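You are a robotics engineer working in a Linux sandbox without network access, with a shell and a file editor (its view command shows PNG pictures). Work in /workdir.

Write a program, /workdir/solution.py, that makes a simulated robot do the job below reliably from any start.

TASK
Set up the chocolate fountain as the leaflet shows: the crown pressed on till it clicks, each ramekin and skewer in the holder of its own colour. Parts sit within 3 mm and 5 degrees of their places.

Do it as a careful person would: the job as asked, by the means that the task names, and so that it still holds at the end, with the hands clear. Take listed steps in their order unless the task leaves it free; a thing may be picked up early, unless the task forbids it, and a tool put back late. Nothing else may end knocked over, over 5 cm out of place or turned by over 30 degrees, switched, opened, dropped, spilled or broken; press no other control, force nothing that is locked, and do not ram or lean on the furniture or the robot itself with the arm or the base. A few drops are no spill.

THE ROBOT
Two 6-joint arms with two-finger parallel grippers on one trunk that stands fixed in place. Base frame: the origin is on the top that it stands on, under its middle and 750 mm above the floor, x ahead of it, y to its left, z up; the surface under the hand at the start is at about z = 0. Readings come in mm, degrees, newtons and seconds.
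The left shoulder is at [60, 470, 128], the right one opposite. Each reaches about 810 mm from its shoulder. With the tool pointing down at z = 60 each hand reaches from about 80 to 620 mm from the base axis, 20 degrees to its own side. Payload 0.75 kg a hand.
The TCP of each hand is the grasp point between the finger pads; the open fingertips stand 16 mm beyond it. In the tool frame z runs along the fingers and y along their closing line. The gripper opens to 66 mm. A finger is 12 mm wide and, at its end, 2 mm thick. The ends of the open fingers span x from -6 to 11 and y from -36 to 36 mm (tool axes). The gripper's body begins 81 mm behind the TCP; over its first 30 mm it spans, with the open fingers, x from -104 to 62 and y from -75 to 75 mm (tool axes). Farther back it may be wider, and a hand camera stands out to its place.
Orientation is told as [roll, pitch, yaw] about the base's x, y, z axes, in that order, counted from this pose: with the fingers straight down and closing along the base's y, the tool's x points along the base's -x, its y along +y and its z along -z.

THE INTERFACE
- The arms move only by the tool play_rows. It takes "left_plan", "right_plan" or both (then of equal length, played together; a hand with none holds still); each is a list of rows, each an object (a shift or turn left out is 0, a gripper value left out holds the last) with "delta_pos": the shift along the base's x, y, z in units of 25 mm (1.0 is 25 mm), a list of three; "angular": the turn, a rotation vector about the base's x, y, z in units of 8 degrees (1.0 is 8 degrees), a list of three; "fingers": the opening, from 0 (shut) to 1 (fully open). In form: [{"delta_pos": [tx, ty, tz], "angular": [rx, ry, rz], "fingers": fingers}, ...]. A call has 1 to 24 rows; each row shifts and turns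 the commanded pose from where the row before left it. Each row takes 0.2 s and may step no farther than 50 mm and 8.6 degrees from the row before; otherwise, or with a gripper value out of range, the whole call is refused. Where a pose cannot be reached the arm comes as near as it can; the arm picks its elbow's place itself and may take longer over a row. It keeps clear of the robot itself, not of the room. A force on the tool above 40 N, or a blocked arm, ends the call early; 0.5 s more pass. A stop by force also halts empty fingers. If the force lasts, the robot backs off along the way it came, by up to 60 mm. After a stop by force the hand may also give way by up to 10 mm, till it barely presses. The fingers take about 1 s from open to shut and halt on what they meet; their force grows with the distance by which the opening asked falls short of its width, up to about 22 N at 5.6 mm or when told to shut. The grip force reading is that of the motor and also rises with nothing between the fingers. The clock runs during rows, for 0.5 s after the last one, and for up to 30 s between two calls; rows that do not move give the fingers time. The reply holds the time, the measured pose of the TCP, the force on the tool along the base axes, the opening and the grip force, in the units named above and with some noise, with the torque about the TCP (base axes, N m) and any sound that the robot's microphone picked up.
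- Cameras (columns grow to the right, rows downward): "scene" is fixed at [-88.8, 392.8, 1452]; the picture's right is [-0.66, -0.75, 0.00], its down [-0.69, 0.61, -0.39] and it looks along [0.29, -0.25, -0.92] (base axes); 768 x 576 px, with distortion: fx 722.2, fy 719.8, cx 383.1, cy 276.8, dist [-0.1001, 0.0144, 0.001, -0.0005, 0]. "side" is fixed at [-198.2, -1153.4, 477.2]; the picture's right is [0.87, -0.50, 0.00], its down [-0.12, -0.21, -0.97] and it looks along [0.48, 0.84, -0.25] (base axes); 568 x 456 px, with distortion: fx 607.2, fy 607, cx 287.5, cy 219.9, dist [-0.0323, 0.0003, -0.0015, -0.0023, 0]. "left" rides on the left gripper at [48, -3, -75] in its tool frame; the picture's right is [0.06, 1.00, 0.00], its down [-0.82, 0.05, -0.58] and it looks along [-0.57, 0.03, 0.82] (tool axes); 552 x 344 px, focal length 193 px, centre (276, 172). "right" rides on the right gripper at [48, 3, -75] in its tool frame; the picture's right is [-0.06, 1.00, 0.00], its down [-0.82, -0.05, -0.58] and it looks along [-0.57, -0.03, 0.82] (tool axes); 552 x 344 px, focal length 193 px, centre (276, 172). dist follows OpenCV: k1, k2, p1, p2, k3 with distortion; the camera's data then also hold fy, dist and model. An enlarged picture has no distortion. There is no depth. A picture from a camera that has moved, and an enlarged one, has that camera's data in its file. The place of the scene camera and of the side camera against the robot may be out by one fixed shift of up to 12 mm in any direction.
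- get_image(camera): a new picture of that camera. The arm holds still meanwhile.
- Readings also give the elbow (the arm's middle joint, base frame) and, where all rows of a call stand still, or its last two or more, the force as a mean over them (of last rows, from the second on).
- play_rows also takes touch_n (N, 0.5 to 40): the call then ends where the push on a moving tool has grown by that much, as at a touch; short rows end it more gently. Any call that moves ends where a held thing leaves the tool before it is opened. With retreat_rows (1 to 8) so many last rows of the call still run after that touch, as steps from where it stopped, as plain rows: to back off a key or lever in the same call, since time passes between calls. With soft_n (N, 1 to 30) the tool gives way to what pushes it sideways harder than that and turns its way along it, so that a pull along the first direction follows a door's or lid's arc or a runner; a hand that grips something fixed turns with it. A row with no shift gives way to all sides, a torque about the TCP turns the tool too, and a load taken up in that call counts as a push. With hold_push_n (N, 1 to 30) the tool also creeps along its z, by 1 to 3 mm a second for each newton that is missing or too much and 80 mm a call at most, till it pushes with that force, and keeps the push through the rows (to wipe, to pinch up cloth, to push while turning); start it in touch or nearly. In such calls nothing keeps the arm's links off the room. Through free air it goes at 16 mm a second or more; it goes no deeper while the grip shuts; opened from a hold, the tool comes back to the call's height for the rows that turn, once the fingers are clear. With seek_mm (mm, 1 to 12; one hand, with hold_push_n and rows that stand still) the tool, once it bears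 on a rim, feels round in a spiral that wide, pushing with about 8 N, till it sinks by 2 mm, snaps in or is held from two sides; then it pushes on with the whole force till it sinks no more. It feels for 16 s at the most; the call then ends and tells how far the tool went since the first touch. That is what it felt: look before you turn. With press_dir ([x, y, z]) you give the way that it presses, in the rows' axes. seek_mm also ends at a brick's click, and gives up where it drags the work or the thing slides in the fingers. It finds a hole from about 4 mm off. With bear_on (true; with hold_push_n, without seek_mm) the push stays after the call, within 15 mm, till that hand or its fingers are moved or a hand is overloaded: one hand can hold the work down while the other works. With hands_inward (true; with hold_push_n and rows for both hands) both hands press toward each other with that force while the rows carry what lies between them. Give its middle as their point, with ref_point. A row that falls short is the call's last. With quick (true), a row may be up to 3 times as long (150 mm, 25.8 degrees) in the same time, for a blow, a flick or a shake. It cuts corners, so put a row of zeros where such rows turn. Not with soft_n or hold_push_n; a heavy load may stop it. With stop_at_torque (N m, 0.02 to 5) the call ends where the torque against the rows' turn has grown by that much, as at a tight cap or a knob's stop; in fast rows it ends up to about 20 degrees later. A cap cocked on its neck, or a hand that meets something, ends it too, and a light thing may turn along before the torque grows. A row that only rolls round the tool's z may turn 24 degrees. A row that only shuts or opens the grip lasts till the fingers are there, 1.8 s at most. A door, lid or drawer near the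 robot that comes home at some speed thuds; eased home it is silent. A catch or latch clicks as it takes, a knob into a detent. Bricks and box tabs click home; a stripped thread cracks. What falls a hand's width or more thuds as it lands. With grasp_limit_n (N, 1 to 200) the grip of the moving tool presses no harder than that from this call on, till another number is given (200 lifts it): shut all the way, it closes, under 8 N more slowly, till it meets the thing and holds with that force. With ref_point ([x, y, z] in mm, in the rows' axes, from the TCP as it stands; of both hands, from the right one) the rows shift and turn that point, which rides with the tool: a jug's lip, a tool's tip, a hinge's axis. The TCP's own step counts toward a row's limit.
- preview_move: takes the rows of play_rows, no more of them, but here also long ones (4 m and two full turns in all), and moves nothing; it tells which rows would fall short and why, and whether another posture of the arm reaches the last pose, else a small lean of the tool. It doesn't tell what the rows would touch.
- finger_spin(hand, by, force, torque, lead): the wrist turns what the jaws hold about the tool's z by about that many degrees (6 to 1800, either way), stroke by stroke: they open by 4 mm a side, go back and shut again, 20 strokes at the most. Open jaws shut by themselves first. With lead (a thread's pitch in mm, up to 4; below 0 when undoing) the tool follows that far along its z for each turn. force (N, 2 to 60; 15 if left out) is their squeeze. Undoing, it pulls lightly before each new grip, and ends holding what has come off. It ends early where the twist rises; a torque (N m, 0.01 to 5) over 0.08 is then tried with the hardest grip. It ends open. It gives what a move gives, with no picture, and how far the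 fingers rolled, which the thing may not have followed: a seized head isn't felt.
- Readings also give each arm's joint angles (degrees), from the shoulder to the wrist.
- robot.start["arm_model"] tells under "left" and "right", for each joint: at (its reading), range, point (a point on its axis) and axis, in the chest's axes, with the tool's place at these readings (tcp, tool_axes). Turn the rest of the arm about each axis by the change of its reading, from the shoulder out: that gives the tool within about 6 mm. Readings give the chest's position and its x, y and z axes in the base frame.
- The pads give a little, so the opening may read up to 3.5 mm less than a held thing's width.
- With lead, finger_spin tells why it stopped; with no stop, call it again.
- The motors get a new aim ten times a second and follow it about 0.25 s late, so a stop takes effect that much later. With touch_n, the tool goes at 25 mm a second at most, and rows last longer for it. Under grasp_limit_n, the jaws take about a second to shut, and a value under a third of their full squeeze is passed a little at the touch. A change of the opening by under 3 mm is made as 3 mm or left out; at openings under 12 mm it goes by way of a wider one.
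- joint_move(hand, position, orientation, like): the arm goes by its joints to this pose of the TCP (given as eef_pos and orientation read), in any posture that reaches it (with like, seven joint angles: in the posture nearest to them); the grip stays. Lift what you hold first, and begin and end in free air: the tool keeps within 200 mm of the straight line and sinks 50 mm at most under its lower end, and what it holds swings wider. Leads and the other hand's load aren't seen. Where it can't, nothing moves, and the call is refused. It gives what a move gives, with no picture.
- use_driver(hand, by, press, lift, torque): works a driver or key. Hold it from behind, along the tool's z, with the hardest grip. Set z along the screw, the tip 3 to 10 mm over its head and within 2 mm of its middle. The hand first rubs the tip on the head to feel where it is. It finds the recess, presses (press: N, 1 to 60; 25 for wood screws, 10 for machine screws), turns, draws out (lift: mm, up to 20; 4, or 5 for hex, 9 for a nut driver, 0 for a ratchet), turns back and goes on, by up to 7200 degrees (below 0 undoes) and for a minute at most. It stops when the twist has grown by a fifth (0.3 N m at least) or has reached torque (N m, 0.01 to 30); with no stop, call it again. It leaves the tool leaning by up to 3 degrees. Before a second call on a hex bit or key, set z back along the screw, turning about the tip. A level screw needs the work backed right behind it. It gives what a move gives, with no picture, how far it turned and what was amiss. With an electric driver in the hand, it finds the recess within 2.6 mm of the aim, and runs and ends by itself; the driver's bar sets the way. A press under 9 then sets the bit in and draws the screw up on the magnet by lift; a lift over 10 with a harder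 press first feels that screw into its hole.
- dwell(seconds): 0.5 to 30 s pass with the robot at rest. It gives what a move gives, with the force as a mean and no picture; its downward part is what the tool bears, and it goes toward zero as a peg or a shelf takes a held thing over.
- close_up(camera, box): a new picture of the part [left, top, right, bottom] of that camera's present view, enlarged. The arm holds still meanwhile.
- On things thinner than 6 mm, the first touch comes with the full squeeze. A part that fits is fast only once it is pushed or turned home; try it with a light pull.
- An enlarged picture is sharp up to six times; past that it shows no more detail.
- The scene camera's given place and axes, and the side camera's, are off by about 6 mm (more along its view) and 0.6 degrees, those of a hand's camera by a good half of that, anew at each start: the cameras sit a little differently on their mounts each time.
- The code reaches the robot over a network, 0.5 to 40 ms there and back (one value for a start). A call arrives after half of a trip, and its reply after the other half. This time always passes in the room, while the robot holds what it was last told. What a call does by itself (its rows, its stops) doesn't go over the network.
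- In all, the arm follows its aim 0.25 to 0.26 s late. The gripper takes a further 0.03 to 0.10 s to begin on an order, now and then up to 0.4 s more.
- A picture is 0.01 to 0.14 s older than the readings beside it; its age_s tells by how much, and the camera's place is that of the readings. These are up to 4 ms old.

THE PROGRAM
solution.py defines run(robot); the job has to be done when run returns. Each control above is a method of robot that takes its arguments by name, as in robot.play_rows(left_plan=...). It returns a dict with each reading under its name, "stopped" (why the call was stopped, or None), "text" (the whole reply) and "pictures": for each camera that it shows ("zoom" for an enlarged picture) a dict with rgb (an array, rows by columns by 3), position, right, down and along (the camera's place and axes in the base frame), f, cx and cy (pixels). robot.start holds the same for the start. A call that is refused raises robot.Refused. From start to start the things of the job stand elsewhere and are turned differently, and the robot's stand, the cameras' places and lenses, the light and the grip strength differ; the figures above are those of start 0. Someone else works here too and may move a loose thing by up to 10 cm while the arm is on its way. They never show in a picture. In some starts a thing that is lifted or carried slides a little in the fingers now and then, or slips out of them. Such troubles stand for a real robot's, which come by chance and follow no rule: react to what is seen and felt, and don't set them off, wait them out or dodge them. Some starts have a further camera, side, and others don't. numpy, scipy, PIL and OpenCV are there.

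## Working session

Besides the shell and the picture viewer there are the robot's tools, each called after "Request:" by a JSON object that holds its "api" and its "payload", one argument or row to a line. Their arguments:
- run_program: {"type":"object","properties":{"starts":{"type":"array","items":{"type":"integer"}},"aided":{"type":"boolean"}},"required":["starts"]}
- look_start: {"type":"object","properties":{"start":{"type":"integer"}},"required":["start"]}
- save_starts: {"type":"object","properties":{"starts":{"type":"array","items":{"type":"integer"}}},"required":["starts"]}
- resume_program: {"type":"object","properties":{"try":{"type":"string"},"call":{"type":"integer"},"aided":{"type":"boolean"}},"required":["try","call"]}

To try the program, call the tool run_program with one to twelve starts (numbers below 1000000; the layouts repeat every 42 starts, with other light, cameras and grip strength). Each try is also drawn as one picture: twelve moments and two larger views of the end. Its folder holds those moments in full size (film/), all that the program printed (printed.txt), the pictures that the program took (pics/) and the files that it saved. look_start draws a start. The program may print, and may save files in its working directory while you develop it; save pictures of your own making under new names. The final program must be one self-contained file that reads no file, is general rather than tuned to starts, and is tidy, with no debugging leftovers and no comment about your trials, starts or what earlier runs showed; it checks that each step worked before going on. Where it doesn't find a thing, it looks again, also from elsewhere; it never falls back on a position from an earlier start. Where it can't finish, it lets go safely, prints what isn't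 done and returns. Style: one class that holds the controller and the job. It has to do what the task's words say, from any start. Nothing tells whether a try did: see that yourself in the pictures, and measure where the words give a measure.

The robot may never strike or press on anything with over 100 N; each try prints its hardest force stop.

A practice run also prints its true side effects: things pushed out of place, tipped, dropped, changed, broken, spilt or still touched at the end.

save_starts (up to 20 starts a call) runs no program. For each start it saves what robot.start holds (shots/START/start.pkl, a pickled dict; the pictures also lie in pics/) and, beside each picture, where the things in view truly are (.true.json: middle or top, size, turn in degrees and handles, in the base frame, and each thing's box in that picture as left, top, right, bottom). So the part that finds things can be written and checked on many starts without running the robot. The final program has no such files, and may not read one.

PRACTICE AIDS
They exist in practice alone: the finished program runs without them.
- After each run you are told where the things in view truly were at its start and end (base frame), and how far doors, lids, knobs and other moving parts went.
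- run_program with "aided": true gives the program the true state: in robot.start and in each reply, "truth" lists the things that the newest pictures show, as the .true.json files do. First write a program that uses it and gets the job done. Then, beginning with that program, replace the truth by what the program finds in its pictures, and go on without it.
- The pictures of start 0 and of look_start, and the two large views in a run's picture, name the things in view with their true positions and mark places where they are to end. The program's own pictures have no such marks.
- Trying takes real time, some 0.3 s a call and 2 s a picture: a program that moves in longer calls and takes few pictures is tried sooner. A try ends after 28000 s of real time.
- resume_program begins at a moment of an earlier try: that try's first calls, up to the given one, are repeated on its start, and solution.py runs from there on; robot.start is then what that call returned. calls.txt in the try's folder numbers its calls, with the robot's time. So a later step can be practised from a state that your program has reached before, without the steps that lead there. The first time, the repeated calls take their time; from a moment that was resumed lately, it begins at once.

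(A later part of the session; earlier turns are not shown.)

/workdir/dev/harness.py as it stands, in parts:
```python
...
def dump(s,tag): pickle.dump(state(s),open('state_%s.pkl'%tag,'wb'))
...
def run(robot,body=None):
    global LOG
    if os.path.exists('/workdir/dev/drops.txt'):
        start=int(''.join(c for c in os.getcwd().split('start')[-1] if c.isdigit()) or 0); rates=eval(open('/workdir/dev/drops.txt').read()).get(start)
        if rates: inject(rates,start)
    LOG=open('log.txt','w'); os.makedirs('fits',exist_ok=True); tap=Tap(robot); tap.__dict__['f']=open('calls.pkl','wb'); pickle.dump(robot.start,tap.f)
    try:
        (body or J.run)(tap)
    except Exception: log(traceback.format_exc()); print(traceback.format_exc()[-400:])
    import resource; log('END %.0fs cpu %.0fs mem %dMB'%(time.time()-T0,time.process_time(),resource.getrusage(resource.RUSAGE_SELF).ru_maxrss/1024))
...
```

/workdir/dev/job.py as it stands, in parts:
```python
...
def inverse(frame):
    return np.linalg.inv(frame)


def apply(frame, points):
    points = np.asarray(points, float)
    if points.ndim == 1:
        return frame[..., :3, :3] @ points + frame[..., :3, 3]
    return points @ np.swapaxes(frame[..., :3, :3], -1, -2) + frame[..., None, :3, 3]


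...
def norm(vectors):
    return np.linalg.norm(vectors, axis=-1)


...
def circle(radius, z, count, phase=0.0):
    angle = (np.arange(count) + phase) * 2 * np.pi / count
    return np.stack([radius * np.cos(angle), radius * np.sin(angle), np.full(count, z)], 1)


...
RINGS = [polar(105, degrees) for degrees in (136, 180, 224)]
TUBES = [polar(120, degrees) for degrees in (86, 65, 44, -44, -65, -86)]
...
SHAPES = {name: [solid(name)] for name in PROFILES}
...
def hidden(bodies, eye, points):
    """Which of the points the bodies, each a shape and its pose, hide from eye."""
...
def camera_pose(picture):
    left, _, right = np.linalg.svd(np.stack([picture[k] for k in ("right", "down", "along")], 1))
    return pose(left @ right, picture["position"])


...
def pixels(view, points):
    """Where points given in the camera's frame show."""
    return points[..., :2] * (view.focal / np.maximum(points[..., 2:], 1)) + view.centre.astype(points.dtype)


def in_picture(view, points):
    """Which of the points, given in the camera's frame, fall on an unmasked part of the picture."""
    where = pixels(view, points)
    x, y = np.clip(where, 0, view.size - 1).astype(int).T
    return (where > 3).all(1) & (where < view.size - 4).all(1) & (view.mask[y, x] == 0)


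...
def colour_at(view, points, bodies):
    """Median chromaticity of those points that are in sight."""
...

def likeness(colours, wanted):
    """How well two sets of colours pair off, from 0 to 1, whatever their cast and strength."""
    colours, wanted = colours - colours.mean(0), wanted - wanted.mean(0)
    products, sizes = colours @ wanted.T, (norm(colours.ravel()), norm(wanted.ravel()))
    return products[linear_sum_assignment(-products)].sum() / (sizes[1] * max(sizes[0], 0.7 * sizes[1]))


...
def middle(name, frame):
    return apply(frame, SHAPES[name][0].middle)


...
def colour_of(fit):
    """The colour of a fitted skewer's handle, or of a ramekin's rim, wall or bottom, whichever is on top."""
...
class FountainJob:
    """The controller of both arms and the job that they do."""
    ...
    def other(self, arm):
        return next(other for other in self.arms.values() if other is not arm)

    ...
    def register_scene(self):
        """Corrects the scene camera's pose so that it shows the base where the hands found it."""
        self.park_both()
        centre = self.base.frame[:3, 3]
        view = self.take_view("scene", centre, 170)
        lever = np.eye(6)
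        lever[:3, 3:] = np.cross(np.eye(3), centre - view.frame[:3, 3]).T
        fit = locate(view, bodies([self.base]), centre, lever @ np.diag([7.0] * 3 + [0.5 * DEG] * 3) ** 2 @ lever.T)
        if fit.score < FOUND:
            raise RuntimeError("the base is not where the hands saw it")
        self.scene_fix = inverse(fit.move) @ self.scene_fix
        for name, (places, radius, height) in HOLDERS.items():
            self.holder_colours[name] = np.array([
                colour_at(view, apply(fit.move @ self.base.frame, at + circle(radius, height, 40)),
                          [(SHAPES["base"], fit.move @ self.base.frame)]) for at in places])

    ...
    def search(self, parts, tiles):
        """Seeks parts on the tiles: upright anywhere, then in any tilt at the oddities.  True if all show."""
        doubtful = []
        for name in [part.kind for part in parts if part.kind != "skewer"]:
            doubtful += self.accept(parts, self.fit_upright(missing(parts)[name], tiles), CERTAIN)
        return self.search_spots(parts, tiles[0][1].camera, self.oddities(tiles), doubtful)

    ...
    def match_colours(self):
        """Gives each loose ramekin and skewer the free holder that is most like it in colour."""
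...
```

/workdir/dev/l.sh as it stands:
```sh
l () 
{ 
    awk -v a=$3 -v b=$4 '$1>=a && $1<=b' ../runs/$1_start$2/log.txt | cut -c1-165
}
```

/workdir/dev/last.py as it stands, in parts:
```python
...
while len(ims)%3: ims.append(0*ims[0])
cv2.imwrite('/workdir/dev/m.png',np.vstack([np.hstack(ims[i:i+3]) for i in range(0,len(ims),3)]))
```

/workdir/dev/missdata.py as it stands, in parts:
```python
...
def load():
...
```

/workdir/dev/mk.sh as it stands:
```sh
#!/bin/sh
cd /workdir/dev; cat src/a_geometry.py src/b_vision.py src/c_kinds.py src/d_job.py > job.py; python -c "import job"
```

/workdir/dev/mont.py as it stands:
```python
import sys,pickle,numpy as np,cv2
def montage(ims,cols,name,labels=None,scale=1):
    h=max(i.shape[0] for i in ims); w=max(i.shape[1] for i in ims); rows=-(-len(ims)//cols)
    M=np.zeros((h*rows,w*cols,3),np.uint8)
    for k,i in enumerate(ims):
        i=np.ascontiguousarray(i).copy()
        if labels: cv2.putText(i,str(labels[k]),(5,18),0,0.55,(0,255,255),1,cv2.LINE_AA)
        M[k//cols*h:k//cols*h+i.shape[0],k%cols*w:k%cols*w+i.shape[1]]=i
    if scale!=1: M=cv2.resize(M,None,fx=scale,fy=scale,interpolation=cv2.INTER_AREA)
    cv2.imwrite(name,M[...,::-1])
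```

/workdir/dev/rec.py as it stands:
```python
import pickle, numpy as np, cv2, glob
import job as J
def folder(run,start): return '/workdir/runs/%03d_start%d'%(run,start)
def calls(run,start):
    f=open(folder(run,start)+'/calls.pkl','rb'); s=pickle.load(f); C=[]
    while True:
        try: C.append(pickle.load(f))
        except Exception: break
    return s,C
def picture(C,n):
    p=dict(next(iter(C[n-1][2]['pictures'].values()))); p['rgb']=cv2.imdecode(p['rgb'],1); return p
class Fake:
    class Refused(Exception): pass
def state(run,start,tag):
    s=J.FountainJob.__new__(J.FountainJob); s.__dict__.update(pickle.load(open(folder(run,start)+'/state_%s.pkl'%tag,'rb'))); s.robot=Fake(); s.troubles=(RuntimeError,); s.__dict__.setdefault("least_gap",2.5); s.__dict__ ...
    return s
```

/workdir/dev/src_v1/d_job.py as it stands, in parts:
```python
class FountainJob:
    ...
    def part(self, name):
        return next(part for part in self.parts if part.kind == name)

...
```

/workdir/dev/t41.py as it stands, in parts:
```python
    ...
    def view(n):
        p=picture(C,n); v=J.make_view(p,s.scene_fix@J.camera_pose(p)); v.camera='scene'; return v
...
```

```bash
cd /workdir/dev; cat > /tmp/v.py <<'E'
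import sys; sys.path.insert(0,'/workdir/dev')
import rec, cv2, numpy as np
from mont import montage
s,C=rec.calls(39,145)
ims=[]
for n in (41,70,71,74,104,129,123,149):
    try:
        im=rec.picture(C,n)['rgb']; im=cv2.resize(im,(512,int(512*im.shape[0]/im.shape[1]))); 
        c=np.zeros((384,512,3),np.uint8); c[:im.shape[0]]=im[:384]; cv2.putText(c,str(n),(5,20),0,.7,(255,255,0),2); ims.append(c)
    except Exception as e: print(n,e)
montage(ims,3,'/workdir/dev/m.png',scale=1)
st=rec.state(39,145,'0074'); print(st.holder_colours)
E
python /tmp/v.py; . ./l.sh; l 039 145 135 152
```

```text
149 'pictures'
{'ramekin': array([[0.39616613, 0.30295746, 0.30089866],
       [0.35045663, 0.33707079, 0.31232356],
       [0.28556548, 0.37008696, 0.34415584]]), 'skewer': array([[0.47430395, 0.27690645, 0.24974227],
       [0.4822731 , 0.30933159, 0.20879143],
       [0.4488244 , 0.375     , 0.17652526],
       [0.29185041, 0.445633  , 0.26284175],
       [0.25502627, 0.30326842, 0.44132653],
       [0.3591871 , 0.25608   , 0.38479536]])}
 136    fit look_in_hand right ramekin 0.85 n145 [ 323.8 -314.5   42.5] t0.0 moved [-0.7  1.2  0.2] 0.1deg
 137   travel right [68. 41. 55. -5. 69. 19.] err [-2.   1.3 -5.6]
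 138    fit look_in_hand right ramekin 0.75 n115 [289.   72.1  46.2] t0.4 moved [-0.2 -0.2  0.2] 0.3deg
 138    locate align plate score 0.57 n 339 [0.2 0.5 0.4] [-0.75 -0.06  0.02] sd [0.11 0.08 0.18]
 140    fit look_in_hand right ramekin 0.73 n105 [291.7  70.7  40.1] t0.1 moved [ 0. -0.  0.] 0.1deg
 140    locate align plate score 0.56 n 365 [-0.1  0.2 -0.1] [-0.61  0.21  0.04] sd [0.11 0.08 0.17]
 141   settle 1 [ 0.2 -0.2  0.7]
 142   push to -2 h 0.9 off [ 0.6 -0.9] F [0.7, 1.3, 8.3]
 143   push to -3 h 0.8 off [ 0.7 -0.5] F [-5.6, -16.4, 2.9]
 147    locate align plate score 0.55 n 415 [-0.  0.  1.] [-0.61  0.57 -0.27] sd [0.1  0.09 0.2 ]
 147    fit look_at right ramekin 0.84 n154 [291.   71.1  23.7] t0.1 moved [-0.   0.  -1.3] 0.3deg
 147 DONE ramekin [ 0.4  0.3 -0.3] t0.1
 147 INSTALL basin [453.1 308.6  12.1] t0.1 270s
 149   travel right [-50. -15.  85.   0. 100.   0.] err [-1.1 -1.4  2.5]
 151   plan ('left', 10, 1.8) 1.1s
 152   travel left [-23.  10. 105.   0.  55.  -3.] err [-1.7 -0.6  0.2]
```

View /workdir/dev/m.png

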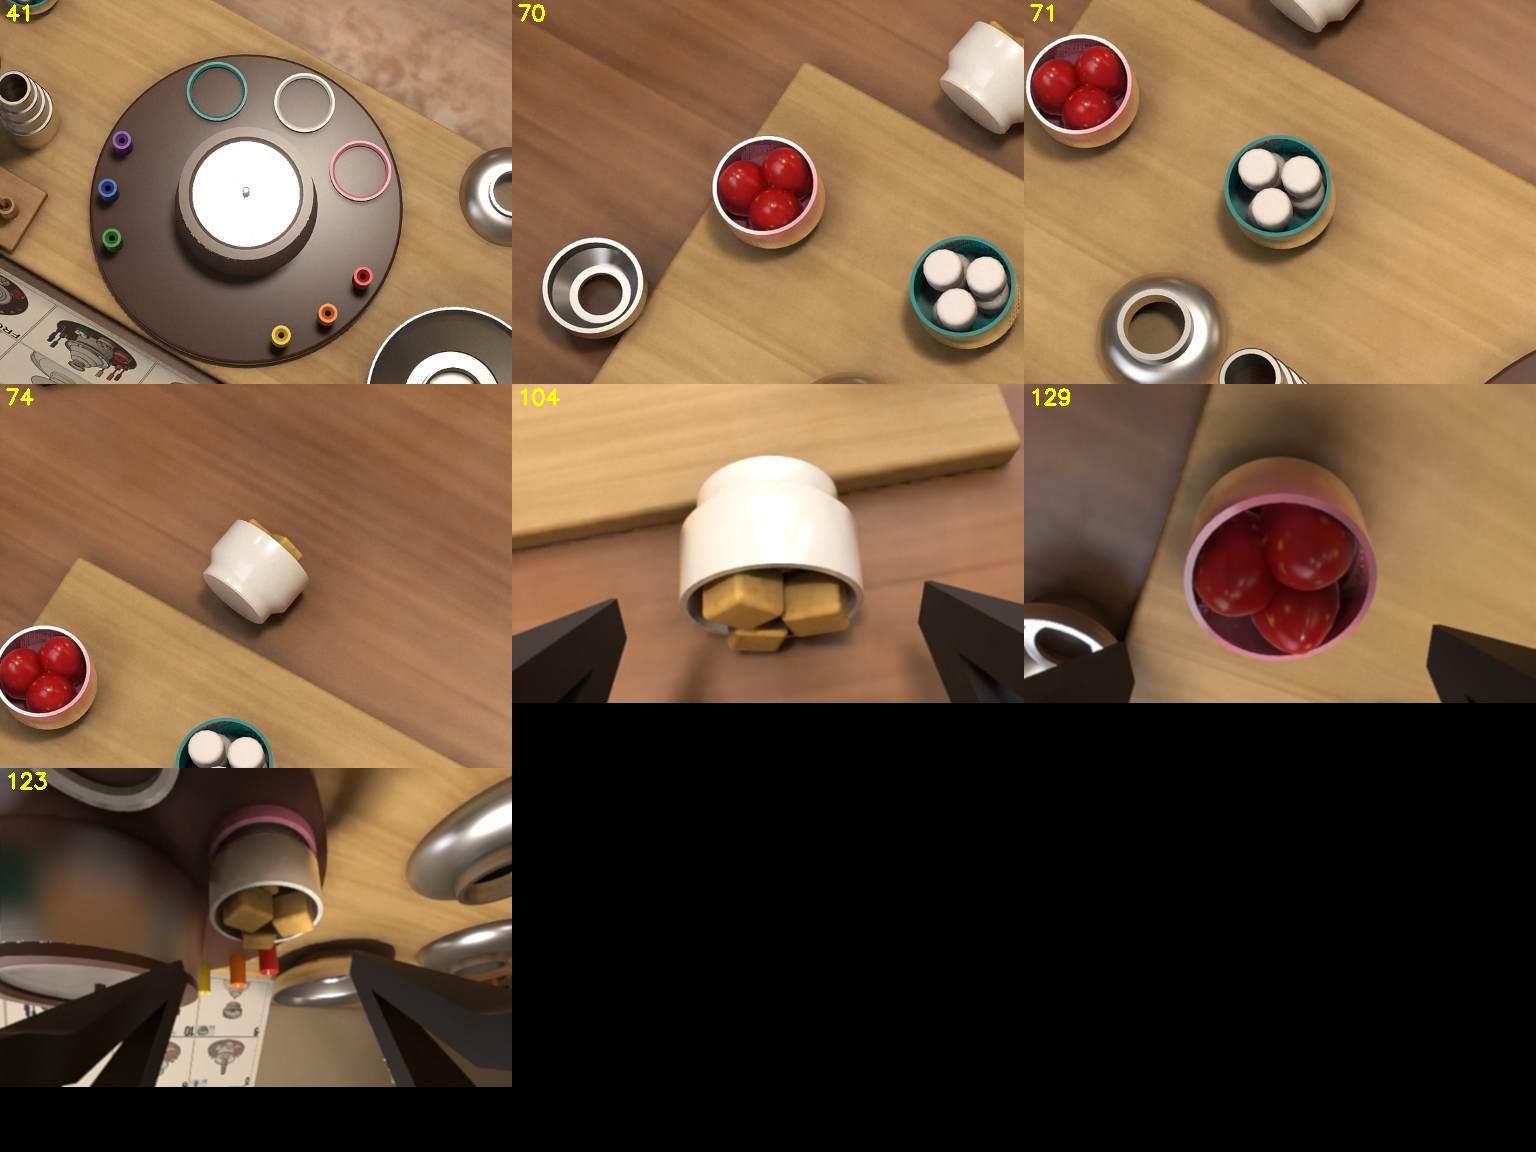

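```bash
cd /workdir/dev; cat > /tmp/c1.py <<'E'
import sys; sys.path.insert(0,'/workdir/dev')
import rec, cv2, numpy as np, glob, re, pickle, os
import job as J
from types import SimpleNamespace as R
out=[]
for d in sorted(glob.glob('/workdir/runs/0*_start*')):
    m=re.search(r'(\d+)_start(\d+)$',d)
    if not m or not os.path.exists(d+'/calls.pkl') or not os.path.exists(d+'/log.txt'): continue
    run,start=map(int,m.groups())
    if run<20: continue
    log=open(d+'/log.txt').read()
    a=re.search(r'^ *(\d+) +locate register_scene',log,re.M); b=re.search(r'^ *(\d+) INSTALL',log,re.M)
    if not(a and b): continue
    a,b=int(a[1]),int(b[1])
    try:
        s,C=rec.calls(run,start); st=rec.state(run,start,'%04d'%b)
    except Exception as e: print(run,start,e); continue
    views=[]
    for n in range(a,b+1):
        if C[n-1][0]=='close_up' and C[n-1][1]['camera']=='scene':
            p=rec.picture(C,n); views.append((n,R(frame=st.scene_fix@J.camera_pose(p),focal=p['f'],size=np.array(p['rgb'].shape[1::-1]),rgb=p['rgb'],centre=np.array([p['cx'],p['cy']])-.5,mask=np.zeros(p['rgb'].shape[:2],np.uint8))))
    def best(F,z):
        def q(v):
            w=J.pixels(v,J.apply(J.inverse(v.frame),J.apply(F,z*J.UP))); return J.norm((w-v.size/2)/v.size)-1e-5*v.focal
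        return min((v for _,v in views[1:]),key=q)
    def pack(v): return R(**{**vars(v),'rgb':cv2.imencode('.png',v.rgb)[1],'mask':None})
    parts=[R(kind=p.kind,frame=p.frame,holder=p.holder,colour=p.colour,view=pack(best(p.frame,20))) for p in st.parts if p.kind=='ramekin' and p.frame is not None]
    n63=[int(x) for x in re.findall(r'^ *(\d+) +fit find_rack',log,re.M)]
    sk=[R(kind=p.kind,frame=p.frame,holder=p.holder,colour=p.colour) for p in st.parts if p.kind=='skewer' and p.frame is not None]
    out.append(R(run=run,start=start,base=st.base.frame,baseview=pack(views[0][1]),parts=parts,holders=st.holder_colours,skewers=sk,rackview=pack(dict(views)[n63[-1]]) if n63 and n63[-1] in dict(views) else None))
pickle.dump(out,open('/tmp/colours.pkl','wb')); print(len(out))
E
time python /tmp/c1.py; ls -la /tmp/colours.pkl
```

```text
112
-rw-r--r-- 1 agent agent 309930011 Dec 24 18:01 /tmp/colours.pkl
real	0m39.857s
user	0m29.092s
sys	0m3.360s
```

```bash
cd /workdir/dev; cat > /tmp/c2.py <<'E'
import sys; sys.path.insert(0,'/workdir/dev')
import cv2, numpy as np, pickle
import job as J
from types import SimpleNamespace as R
D=pickle.load(open('/tmp/colours.pkl','rb'))
def un(v):
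    rgb=cv2.imdecode(v.rgb,1); return R(**{**vars(v),'rgb':rgb,'mask':np.zeros(rgb.shape[:2],np.uint8)})
def samples(view,points,bodies):
    local=J.apply(J.inverse(view.frame),points)
    clear=J.in_picture(view,local)&~J.hidden(bodies,view.frame[:3,3],points)
    x,y=np.rint(J.pixels(view,local[clear])).astype(int).T
    return view.rgb[y,x].astype(float),points[clear]
RAM={'top':(25.9,35.1),'in33':(24.6,33),'in30':(24.6,30),'out32':(27.1,32),'out24':(27.1,24),'out16':(27.1,16),'bottom':(15,-.1)}
RING={'top':(25.8,18.1),'top2':(26.3,18.1),'cone':(24,16.9),'out':(27.1,15),'in':(22.4,14)}
TUBE={'top':(6.6,42.1),'cone':(4.2,40.9),'out36':(7.9,36),'out25':(7.9,25)}
out=[]
for d in D:
    v=un(d.baseview); B=[(J.SHAPES['base'],d.base)]
    e=R(run=d.run,start=d.start,old=d.holders,skewers=d.skewers)
    e.rings=[{k:samples(v,J.apply(d.base,at+J.circle(r,z,60)),B) for k,(r,z) in RING.items()} for at in J.RINGS]
    e.tubes=[{k:samples(v,J.apply(d.base,at+J.circle(r,z,40)),B) for k,(r,z) in TUBE.items()} for at in J.TUBES]
    e.parts=[]
    for p in d.parts:
        v=un(p.view)
        w=J.pixels(v,J.apply(J.inverse(v.frame),J.middle('ramekin',p.frame))); s=45*v.focal/J.norm(p.frame[:3,3]-v.frame[:3,3])
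        M=np.array([[48/s,0,48-w[0]*48/s],[0,48/s,48-w[1]*48/s]])
        e.parts.append(R(holder=p.holder,colour=p.colour,frame=p.frame,thumb=cv2.warpAffine(v.rgb,M,(96,96),flags=cv2.INTER_AREA),s={k:samples(v,J.apply(p.frame,J.circle(r,z,60)),[(J.SHAPES['ramekin'],p.frame)]) for k,(r,z) in RAM.items()}))
    out.append(e)
pickle.dump(out,open('/tmp/colours2.pkl','wb'))
T=[[],[],[]]
for e in out:
    for p in e.parts: 
        t=p.thumb.copy(); cv2.putText(t,'%d'%e.start,(2,10),0,.35,(255,255,0)); T[p.holder].append(t)
rows=[]
for k in range(2):
    t=T[k][:112]+[np.zeros((96,96,3),np.uint8)]*(112-len(T[k]))
    rows+=[np.hstack(t[i:i+16]) for i in range(0,112,16)]
cv2.imwrite('/workdir/dev/m.png',np.vstack(rows)[...,::-1])
E
time python /tmp/c2.py
```

```text
real	0m9.687s
user	0m8.848s
sys	0m0.491s
```

View /workdir/dev/m.png

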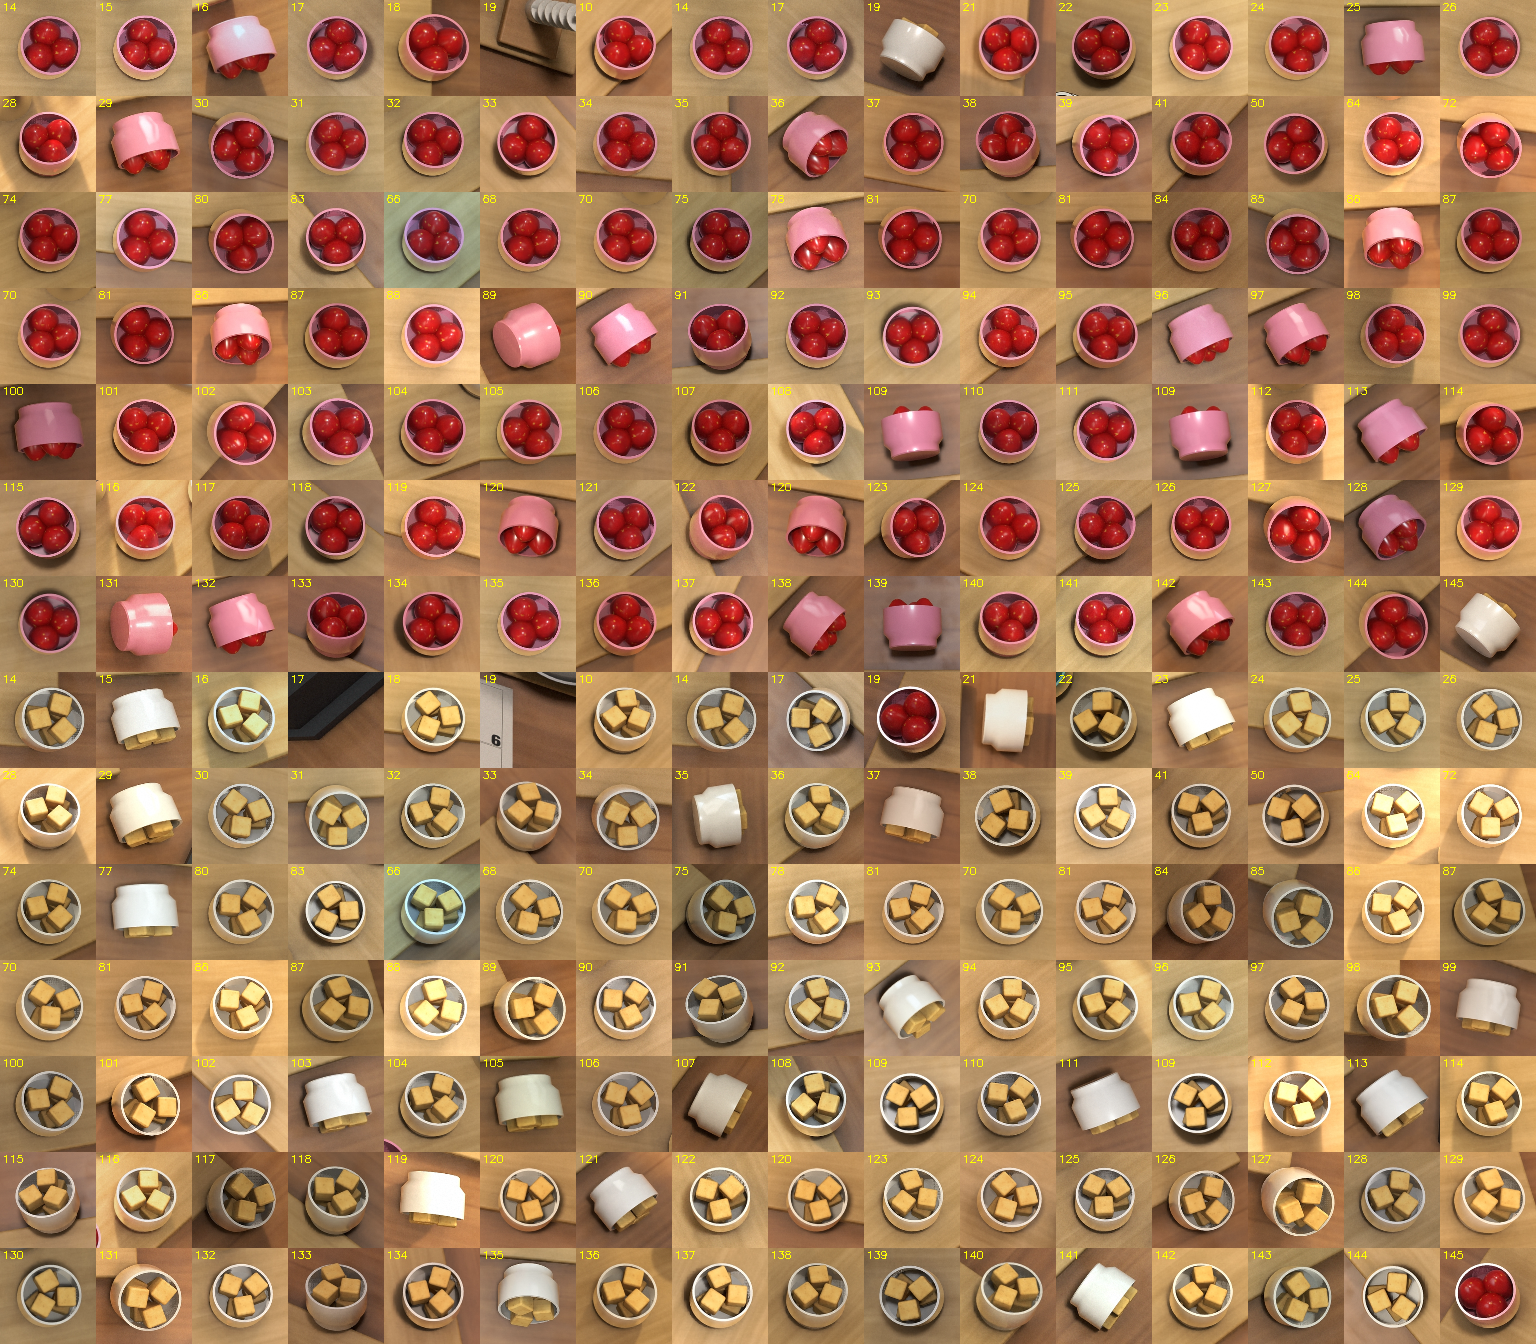

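```bash
cd /workdir/dev; cat > /tmp/c3.py <<'E'
import sys; sys.path.insert(0,'/workdir/dev')
import numpy as np, pickle, itertools
np.set_printoptions(precision=3,suppress=True,linewidth=160)
D=pickle.load(open('/tmp/colours2.pkl','rb'))
D=[e for e in D if len(e.parts)==3 and not(e.run==20 and e.start in(17,19))]
for e in D:
    if e.start in(19,145):
        for p in e.parts: p.holder={0:1,1:0,2:2}[p.holder]
    e.parts.sort(key=lambda p:p.holder)
def chroma(rgb,clip=None):
    if clip and (rgb.min(1)<clip).sum()>=8: rgb=rgb[rgb.min(1)<clip]
    rgb=rgb+1.
    return np.median(rgb/rgb.sum(1,keepdims=True),0) if len(rgb) else np.full(3,np.nan)
for k in ('top','in33','in30','out32','out24'):
    C=np.array([[chroma(p.s[k][0]) if p.frame[2,2]>.6 else [np.nan]*3 for p in e.parts] for e in D])
    print(k,'n',np.median([len(p.s[k][0]) for e in D for p in e.parts if p.frame[2,2]>.6]))
    for h in range(3): print('   ',h,'g',np.nanpercentile(C[:,h,1],[0,2,50,98,100]),'r-b',np.nanpercentile(C[:,h,0]-C[:,h,2],[0,2,50,98,100]))
    print('    dg',np.nanpercentile(C[:,1,1]-C[:,0,1],[0,2,50]),np.nanpercentile(C[:,2,1]-C[:,1,1],[0,2,50]))
print('lying')
for k in ('top','out32','out24','out16'):
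    C=np.array([[chroma(p.s[k][0]) if p.frame[2,2]<=.6 else [np.nan]*3 for p in e.parts] for e in D])
    print(k)
    for h in range(3): print('   ',h,'g',np.nanpercentile(C[:,h,1],[0,2,50,98,100]),'r-b',np.nanpercentile(C[:,h,0]-C[:,h,2],[0,2,50,98,100]))
print('rings')
for k in ('top','top2','cone','out','in'):
    C=np.array([[chroma(r[k][0]) for r in e.rings] for e in D])
    print(k)
    for h in range(3): print('   ',h,'g',np.nanpercentile(C[:,h,1],[0,2,50,98,100]),'r-b',np.nanpercentile(C[:,h,0]-C[:,h,2],[0,2,50,98,100]))
    print('    dg',np.nanpercentile(C[:,1,1]-C[:,0,1],[0,2,50]),np.nanpercentile(C[:,2,1]-C[:,1,1],[0,2,50]))
E
python /tmp/c3.py 2>&1 | grep -v Warn
```

```text
top n 60.0
    0 g [0.257 0.263 0.275 0.313 0.329] r-b [-0.021  0.02   0.115  0.166  0.17 ]
    1 g [0.328 0.332 0.337 0.343 0.352] r-b [-0.075 -0.012  0.032  0.076  0.076]
    2 g [0.343 0.352 0.418 0.433 0.44 ] r-b [-0.342 -0.288 -0.226 -0.046 -0.017]
    dg [0.027 0.037 0.063] [0.011 0.017 0.081]
in33 n 36.0
    0 g [0.164 0.182 0.222 0.257 0.261] r-b [0.084 0.173 0.278 0.403 0.476]
    1 g [0.33  0.331 0.337 0.343 0.349] r-b [-0.065  0.01   0.083  0.171  0.187]
    2 g [0.388 0.399 0.438 0.465 0.469] r-b [-0.347 -0.34  -0.277 -0.126 -0.108]
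    dg [0.072 0.076 0.116] [0.053 0.056 0.1  ]
in30 n 32.0
    0 g [0.168 0.181 0.228 0.246 0.254] r-b [0.082 0.172 0.278 0.447 0.473]
    1 g [0.329 0.331 0.337 0.345 0.351] r-b [-0.052  0.013  0.087  0.169  0.216]
    2 g [0.384 0.394 0.44  0.462 0.467] r-b [-0.361 -0.351 -0.293 -0.104 -0.053]
    dg [0.092 0.093 0.109] [0.046 0.057 0.104]
out32 n 31.0
    0 g [0.269 0.279 0.308 0.325 0.325] r-b [0.085 0.174 0.235 0.293 0.297]
    1 g [0.324 0.326 0.338 0.345 0.348] r-b [0.008 0.09  0.165 0.216 0.222]
    2 g [0.345 0.346 0.358 0.375 0.376] r-b [-0.03   0.057  0.137  0.19   0.211]
    dg [0.01  0.012 0.029] [0.01  0.011 0.02 ]
out24 n 30.0
    0 g [0.287 0.301 0.329 0.344 0.351] r-b [0.106 0.193 0.247 0.299 0.312]
    1 g [0.317 0.324 0.34  0.348 0.35 ] r-b [0.086 0.131 0.212 0.285 0.294]
    2 g [0.324 0.326 0.349 0.36  0.371] r-b [0.055 0.164 0.21  0.273 0.287]
    dg [-0.013 -0.009  0.009] [-0.014 -0.012  0.007]
lying
top
    0 g [0.255 0.257 0.27  0.282 0.283] r-b [0.149 0.15  0.227 0.269 0.27 ]
    1 g [0.326 0.327 0.337 0.342 0.342] r-b [0.044 0.053 0.145 0.21  0.214]
    2 g [0.342 0.343 0.348 0.357 0.357] r-b [0.006 0.007 0.068 0.086 0.088]
out32
    0 g [0.262 0.262 0.271 0.296 0.297] r-b [0.097 0.099 0.147 0.2   0.201]
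    1 g [0.33  0.331 0.335 0.343 0.345] r-b [0.011 0.011 0.042 0.083 0.088]
    2 g [0.385 0.391 0.41  0.422 0.422] r-b [-0.235 -0.218 -0.171 -0.132 -0.13 ]
out24
    0 g [0.263 0.264 0.274 0.3   0.305] r-b [0.08 0.09 0.15 0.21 0.21]
    1 g [0.33  0.331 0.335 0.342 0.345] r-b [0.012 0.013 0.044 0.083 0.086]
    2 g [0.388 0.39  0.405 0.424 0.426] r-b [-0.196 -0.193 -0.157 -0.12  -0.112]
out16
    0 g [0.262 0.263 0.276 0.304 0.31 ] r-b [0.06  0.08  0.152 0.215 0.217]
    1 g [0.329 0.331 0.334 0.342 0.345] r-b [0.017 0.017 0.048 0.084 0.089]
    2 g [0.384 0.386 0.396 0.416 0.417] r-b [-0.172 -0.172 -0.137 -0.081 -0.071]
rings
top
    0 g [0.266 0.268 0.282 0.305 0.307] r-b [-0.034  0.026  0.096  0.16   0.162]
    1 g [0.329 0.331 0.336 0.341 0.353] r-b [-0.061 -0.012  0.013  0.063  0.068]
    2 g [0.354 0.355 0.403 0.421 0.422] r-b [-0.309 -0.24  -0.186 -0.064 -0.057]
    dg [0.027 0.029 0.055] [0.021 0.021 0.067]
top2
    0 g [0.274 0.276 0.288 0.309 0.313] r-b [-0.031  0.023  0.085  0.142  0.146]
    1 g [0.329 0.332 0.335 0.341 0.352] r-b [-0.055 -0.009  0.012  0.055  0.063]
    2 g [0.35  0.351 0.392 0.408 0.408] r-b [-0.274 -0.203 -0.157 -0.052 -0.039]
    dg [0.02  0.025 0.048] [0.017 0.018 0.057]
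cone
    0 g [0.252 0.254 0.263 0.274 0.28 ] r-b [-0.021  0.079  0.143  0.192  0.194]
    1 g [0.328 0.331 0.336 0.342 0.348] r-b [-0.093 -0.009  0.037  0.078  0.084]
    2 g [0.402 0.406 0.432 0.447 0.449] r-b [-0.37  -0.324 -0.269 -0.224 -0.204]
    dg [0.056 0.065 0.074] [0.066 0.07  0.096]
out
    0 g [0.236 0.243 0.266 0.306 0.315] r-b [-0.045  0.034  0.172  0.263  0.326]
    1 g [0.321 0.324 0.331 0.341 0.345] r-b [-0.094 -0.004  0.059  0.134  0.141]
    2 g [0.341 0.345 0.389 0.419 0.431] r-b [-0.293 -0.203 -0.105 -0.006  0.032]
    dg [0.016 0.028 0.066] [0.01  0.015 0.057]
in
    0 g [0.242 0.247 0.268 0.303 0.314] r-b [-0.037  0.055  0.173  0.263  0.303]
    1 g [0.32  0.321 0.329 0.338 0.344] r-b [-0.115  0.004  0.069  0.146  0.153]
    2 g [0.34  0.342 0.372 0.397 0.405] r-b [-0.238 -0.134 -0.053  0.005  0.012]
    dg [0.021 0.027 0.062] [0.011 0.013 0.042]
```

```bash
cd /workdir/dev; cat > /tmp/c4.py <<'E'
exec(open('/tmp/c3.py').read().split("for k in ('top','in33'")[0])
def feat(c,w): c=np.asarray(c); return np.stack([c[...,1],w*(c[...,0]-c[...,2])],-1)
def margin(P,H,w):
    P,H=feat(P,w),feat(H,w); out=[]
    for i,j in itertools.combinations(range(len(P)),2):
        a,b=P[i]-P[j],H[i]-H[j]; out.append((a@b/np.linalg.norm(a)/np.linalg.norm(b),np.linalg.norm(a),np.linalg.norm(b),i,j))
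    return min(out),min(o[1] for o in out),min(o[2] for o in out)
def pool(s,keys): return chroma(np.concatenate([s[k][0] for k in keys]))
def ram(p):
    if p.frame[2,2]>.6: return pool(p.s,['in30'])
    rgb,pts=p.s['out24']; return chroma(rgb[np.argsort(pts[:,2])[-20:]])
for w in (.577,.3,.2,.1):
    m=[margin([ram(p) for p in e.parts],[pool(r,['cone']) for r in e.rings],w) for e in D]
    print('ramekin w',w,'cos',np.sort([x[0][0] for x in m])[:5],'dP',np.sort([x[1] for x in m])[:3],'dH',np.sort([x[2] for x in m])[:3])
E2=[e for e in D if len(e.skewers)==6]
for keys in (['top'],['cone'],['out36'],['top','cone'],['top','out36'],['top','cone','out36']):
  for w in (.577,.2):
    m=[margin([p.colour for p in sorted(e.skewers,key=lambda p:p.holder)],[pool(t,keys) for t in e.tubes],w) for e in E2]
    k=int(np.argmin([x[0][0] for x in m]))
    print(keys,'w',w,'cos',np.sort([x[0][0] for x in m])[:5],E2[k].start,m[k][0][3:],'dP',np.sort([x[1] for x in m])[:3],'dH',np.sort([x[2] for x in m])[:3])
E
python /tmp/c4.py 2>&1 | grep -v Warn
```

```text
ramekin w 0.577 cos [0.415 0.533 0.649 0.738 0.851] dP [0.04  0.048 0.049] dH [0.074 0.082 0.082]
ramekin w 0.3 cos [0.795 0.823 0.864 0.905 0.938] dP [0.037 0.047 0.048] dH [0.061 0.069 0.07 ]
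ramekin w 0.2 cos [0.903 0.913 0.933 0.955 0.969] dP [0.036 0.047 0.048] dH [0.058 0.066 0.067]
ramekin w 0.1 cos [0.975 0.977 0.982 0.988 0.989] dP [0.036 0.047 0.048] dH [0.056 0.064 0.066]
['top'] w 0.577 cos [0.678 0.684 0.752 0.766 0.803] 137 (0, 1) dP [0.061 0.067 0.068] dH [0.042 0.052 0.054]
['top'] w 0.2 cos [0.861 0.874 0.883 0.893 0.929] 145 (0, 5) dP [0.052 0.053 0.055] dH [0.034 0.042 0.043]
['cone'] w 0.577 cos [0.486 0.496 0.612 0.649 0.664] 109 (0, 1) dP [0.061 0.067 0.068] dH [0.097 0.12  0.124]
['cone'] w 0.2 cos [0.696 0.714 0.792 0.841 0.841] 108 (0, 5) dP [0.052 0.053 0.055] dH [0.095 0.095 0.109]
['out36'] w 0.577 cos [0.559 0.563 0.647 0.662 0.682] 33 (0, 1) dP [0.061 0.067 0.068] dH [0.05  0.057 0.06 ]
['out36'] w 0.2 cos [0.615 0.781 0.794 0.797 0.861] 134 (0, 5) dP [0.052 0.053 0.055] dH [0.046 0.049 0.05 ]
['top', 'cone'] w 0.577 cos [0.524 0.602 0.648 0.662 0.707] 108 (0, 1) dP [0.061 0.067 0.068] dH [0.071 0.084 0.09 ]
['top', 'cone'] w 0.2 cos [0.762 0.82  0.864 0.875 0.917] 108 (0, 5) dP [0.052 0.053 0.055] dH [0.067 0.074 0.075]
['top', 'out36'] w 0.577 cos [0.613 0.677 0.693 0.796 0.802] 64 (1, 2) dP [0.061 0.067 0.068] dH [0.042 0.052 0.053]
['top', 'out36'] w 0.2 cos [0.851 0.879 0.889 0.929 0.935] 145 (0, 5) dP [0.052 0.053 0.055] dH [0.034 0.042 0.044]
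['top', 'cone', 'out36'] w 0.577 cos [0.57  0.619 0.67  0.723 0.741] 109 (0, 1) dP [0.061 0.067 0.068] dH [0.055 0.069 0.07 ]
['top', 'cone', 'out36'] w 0.2 cos [0.788 0.824 0.886 0.897 0.919] 109 (0, 5) dP [0.052 0.053 0.055] dH [0.051 0.051 0.053]
```

```bash
cd /workdir/dev; cat > /tmp/c5.py <<'E'
exec(open('/tmp/c4.py').read().split("for w in (.577")[0])
import job as J
E2=[e for e in D if len(e.skewers)==6]
opts={'top':lambda t:pool(t,['top']),'pooled':lambda t:pool(t,['top','cone']),'mean':lambda t:(pool(t,['top'])+pool(t,['cone']))/2}
for name,f in opts.items():
  for w in (.25,.2,.15):
    P=[np.array([p.colour for p in sorted(e.skewers,key=lambda p:p.holder)]) for e in E2]; H=[np.array([f(t) for t in e.tubes]) for e in E2]
    m=[margin(p,h,w) for p,h in zip(P,H)]
    print(name,w,'cos',np.sort([x[0][0] for x in m])[:4],'dH',np.sort([x[2] for x in m])[:3],'likeness',np.percentile([J.likeness(p,h) for p,h in zip(P,H)],[0,2,10,50]))
E
python /tmp/c5.py 2>&1 | grep -v Warn; grep -n "colour" src/c_kinds.py src/d_job.py
```

```text
top 0.25 cos [0.867 0.908 0.911 0.92 ] dH [0.035 0.044 0.045] likeness [0.969 0.982 0.988 0.998]
top 0.2 cos [0.861 0.874 0.883 0.893] dH [0.034 0.042 0.043] likeness [0.969 0.982 0.988 0.998]
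top 0.15 cos [0.77  0.802 0.843 0.885] dH [0.034 0.038 0.041] likeness [0.969 0.982 0.988 0.998]
pooled 0.25 cos [0.835 0.878 0.898 0.907] dH [0.068 0.081 0.081] likeness [0.952 0.979 0.99  0.999]
pooled 0.2 cos [0.762 0.82  0.864 0.875] dH [0.067 0.074 0.075] likeness [0.952 0.979 0.99  0.999]
pooled 0.15 cos [0.635 0.717 0.774 0.789] dH [0.067 0.068 0.069] likeness [0.952 0.979 0.99  0.999]
mean 0.25 cos [0.84  0.864 0.883 0.91 ] dH [0.077 0.085 0.087] likeness [0.885 0.93  0.983 0.999]
mean 0.2 cos [0.769 0.801 0.853 0.864] dH [0.077 0.078 0.079] likeness [0.885 0.93  0.983 0.999]
mean 0.15 cos [0.646 0.685 0.754 0.774] dH [0.072 0.073 0.073] likeness [0.885 0.93  0.983 0.999]
src/c_kinds.py:36:# Holders on the base: their places, and radius and height of a circle that shows their colour.
src/c_kinds.py:90:def colour_of(fit):
src/c_kinds.py:91:    """The colour of a fitted skewer's handle, or of a ramekin's rim, wall or bottom, whichever is on top."""
src/c_kinds.py:98:    return colour_at(fit.view, points, [(SHAPES[fit.kind], fit.frame)])
src/d_job.py:13:        self.holder_colours, self.last_glance = {}, None
src/d_job.py:502:            self.holder_colours[name] = np.array([
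src/d_job.py:503:                colour_at(view, apply(fit.move @ self.base.frame, at + circle(radius, height, 40)),
src/d_job.py:674:        """Records where a part was found.  It keeps the colour that it had, unless it is another of its kind."""
src/d_job.py:678:            colour = colour_of(fit)
src/d_job.py:680:            if all(other.colour is not None for other in lost):
src/d_job.py:681:                twin = min(lost, key=lambda other: norm(other.colour - colour))
src/d_job.py:682:                colour, twin.colour = twin.colour, part.colour
src/d_job.py:683:            part.colour = colour
src/d_job.py:686:    def match_colours(self):
src/d_job.py:687:        """Gives each loose ramekin and skewer the free holder that is most like it in colour."""
src/d_job.py:688:        for name, colours in self.holder_colours.items():
src/d_job.py:689:            parts = [part for part in self.parts if part.kind == name and part.colour is not None]
src/d_job.py:690:            free = [k for k in range(len(colours)) if all(part.holder != k for part in parts if part.placed)]
src/d_job.py:693:                for i, k in zip(*linear_sum_assignment([norm(colours[free] - part.colour) ** 2 for part in loose])):
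src/d_job.py:697:        """Merit and pose of the six places along a rack's line whose outlines and colours best suit the skewers."""
src/d_job.py:706:        colours = np.array([colour_of(fit) for fit in fits])
src/d_job.py:708:            merits.append(scores[six].mean() * likeness(colours[six], self.holder_colours["skewer"]))
src/d_job.py:738:        self.parts.append(Record(kind=name, frame=None, last_seen=None, refuted=[], colour=None, holder=None,
src/d_job.py:754:        self.match_colours()
src/d_job.py:784:        self.match_colours()
```

```bash
cd /workdir/dev; cp -r src src_v5; cat > /tmp/e.py <<'E'
import sys; sys.path.insert(0,'/workdir/dev'); from ed import *
sub('c_kinds','''# Holders on the base: their places, and radius and height of a circle that shows their colour.
HOLDERS = {"ramekin": (RINGS, 25.8, 18.1), "skewer": (TUBES, 6.6, 42.1)}''',
'''# Holders on the base: their places, and points on them that show their colour even where flat tops glare.
HOLDERS = {"ramekin": (RINGS, circle(24, 16.9, 60)),
           "skewer": (TUBES, np.r_[circle(6.6, 42.1, 40), circle(4.2, 40.9, 40)])}''')
sub('c_kinds','''    """The colour of a fitted skewer's handle, or of a ramekin's rim, wall or bottom, whichever is on top."""
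    if fit.kind == "ramekin":
        radius, height = (25.9, 35.1) if fit.frame[2, 2] > 0.6 else (27.1, 24) if fit.frame[2, 2] > -0.6 else (15, -0.1)
        points = apply(fit.frame, circle(radius, height, 60))
        points = points[np.argsort(points[:, 2])[40:]]
    else:
        points = apply(fit.frame, np.r_[circle(5.6, 126.8, 16), circle(3, 128.1, 16), circle(6.1, 105, 16)])
''','''    """The colour of a fitted skewer's handle, or of a ramekin's wall where it mirrors neither lamp nor table."""
    if fit.kind == "skewer":
        points = apply(fit.frame, np.r_[circle(5.6, 126.8, 16), circle(3, 128.1, 16), circle(6.1, 105, 16)])
    elif abs(fit.frame[2, 2]) > 0.6:
        points = apply(fit.frame, circle(24.6, 30 if fit.frame[2, 2] > 0 else 10, 60))
    else:
        points = apply(fit.frame, circle(27.1, 28, 60))
        points = points[np.argsort(points[:, 2])[40:]]
''')
sub('b_vision','''def likeness(colours, wanted):''','''def colour_gap(first, second):
    """How far colours are apart.  Lamps and the wood's sheen make them warmer or cooler, so that counts little."""
    return norm((first - second) @ [[0, 0.25], [1, 0], [0, -0.25]])


def likeness(colours, wanted):''')
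sub('d_job','''        for name, (places, radius, height) in HOLDERS.items():
            self.holder_colours[name] = np.array([
                colour_at(view, apply(fit.move @ self.base.frame, at + circle(radius, height, 40)),
                          [(SHAPES["base"], fit.move @ self.base.frame)]) for at in places])''',
'''        seen = fit.move @ self.base.frame
        for name, (places, points) in HOLDERS.items():
            self.holder_colours[name] = np.array([colour_at(view, apply(seen, at + points), [(SHAPES["base"], seen)])
                                                  for at in places])''')
sub('d_job','key=lambda other: norm(other.colour - colour))','key=lambda other: colour_gap(other.colour, colour))')
sub('d_job','''                for i, k in zip(*linear_sum_assignment([norm(colours[free] - part.colour) ** 2 for part in loose])):
''','''                gaps = np.array([colour_gap(colours[free], part.colour) for part in loose])
                for i, k in zip(*linear_sum_assignment(gaps ** 2)):
''')
E
python /tmp/e.py; ./mk.sh; awk 'length>120' job.py
cat > /tmp/c6.py <<'E'
import sys; sys.path.insert(0,'/workdir/dev')
import cv2, numpy as np, pickle, itertools
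import job as J
from types import SimpleNamespace as R
np.set_printoptions(precision=3,suppress=True,linewidth=160)
D=pickle.load(open('/tmp/colours.pkl','rb'))
def un(v):
    rgb=cv2.imdecode(v.rgb,1); return R(**{**vars(v),'rgb':rgb,'mask':np.zeros(rgb.shape[:2],np.uint8)})
res=[];single=[]
for d in D:
    if d.run==20 and d.start in(17,19): continue
    s=J.FountainJob.__new__(J.FountainJob); v=un(d.baseview)
    s.holder_colours={n:np.array([J.colour_at(v,J.apply(d.base,at+pts),[(J.SHAPES['base'],d.base)]) for at in pl]) for n,(pl,pts) in J.HOLDERS.items()}
    s.parts=[R(kind='ramekin',placed=False,holder=None,want={0:1,1:0,2:2}[p.holder] if d.start in(19,145) else p.holder,colour=J.colour_of(R(kind='ramekin',frame=p.frame,view=un(p.view)))) for p in d.parts]
    s.parts+=[R(kind='skewer',placed=False,holder=None,want=p.holder,colour=p.colour) for p in d.skewers]
    s.match_colours()
    if any(p.holder!=p.want for p in s.parts): print('WRONG',d.run,d.start,[(p.holder,p.want) for p in s.parts])
    for p in s.parts:
        if J.colour_gap(s.holder_colours[p.kind],p.colour).argmin()!=p.want: single.append((d.start,p.kind,p.want))
    if d.start==145: print([p.colour for p in s.parts[:3]],s.holder_colours)
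print('done',len(D),'alone nearer to another holder:',single)
E
python /tmp/c6.py
```

```text
[array([0.144, 0.439, 0.416]), array([0.358, 0.336, 0.307]), array([0.532, 0.22 , 0.242])] {'ramekin': array([[0.46 , 0.262, 0.278],
       [0.364, 0.337, 0.299],
       [0.173, 0.432, 0.397]]), 'skewer': array([[0.592, 0.219, 0.191],
       [0.55 , 0.306, 0.152],
       [0.49 , 0.389, 0.121],
       [0.254, 0.502, 0.246],
       [0.215, 0.296, 0.493],
       [0.361, 0.226, 0.413]])}
done 112 alone nearer to another holder: [(95, 'ramekin', 2), (108, 'skewer', 0)]
```

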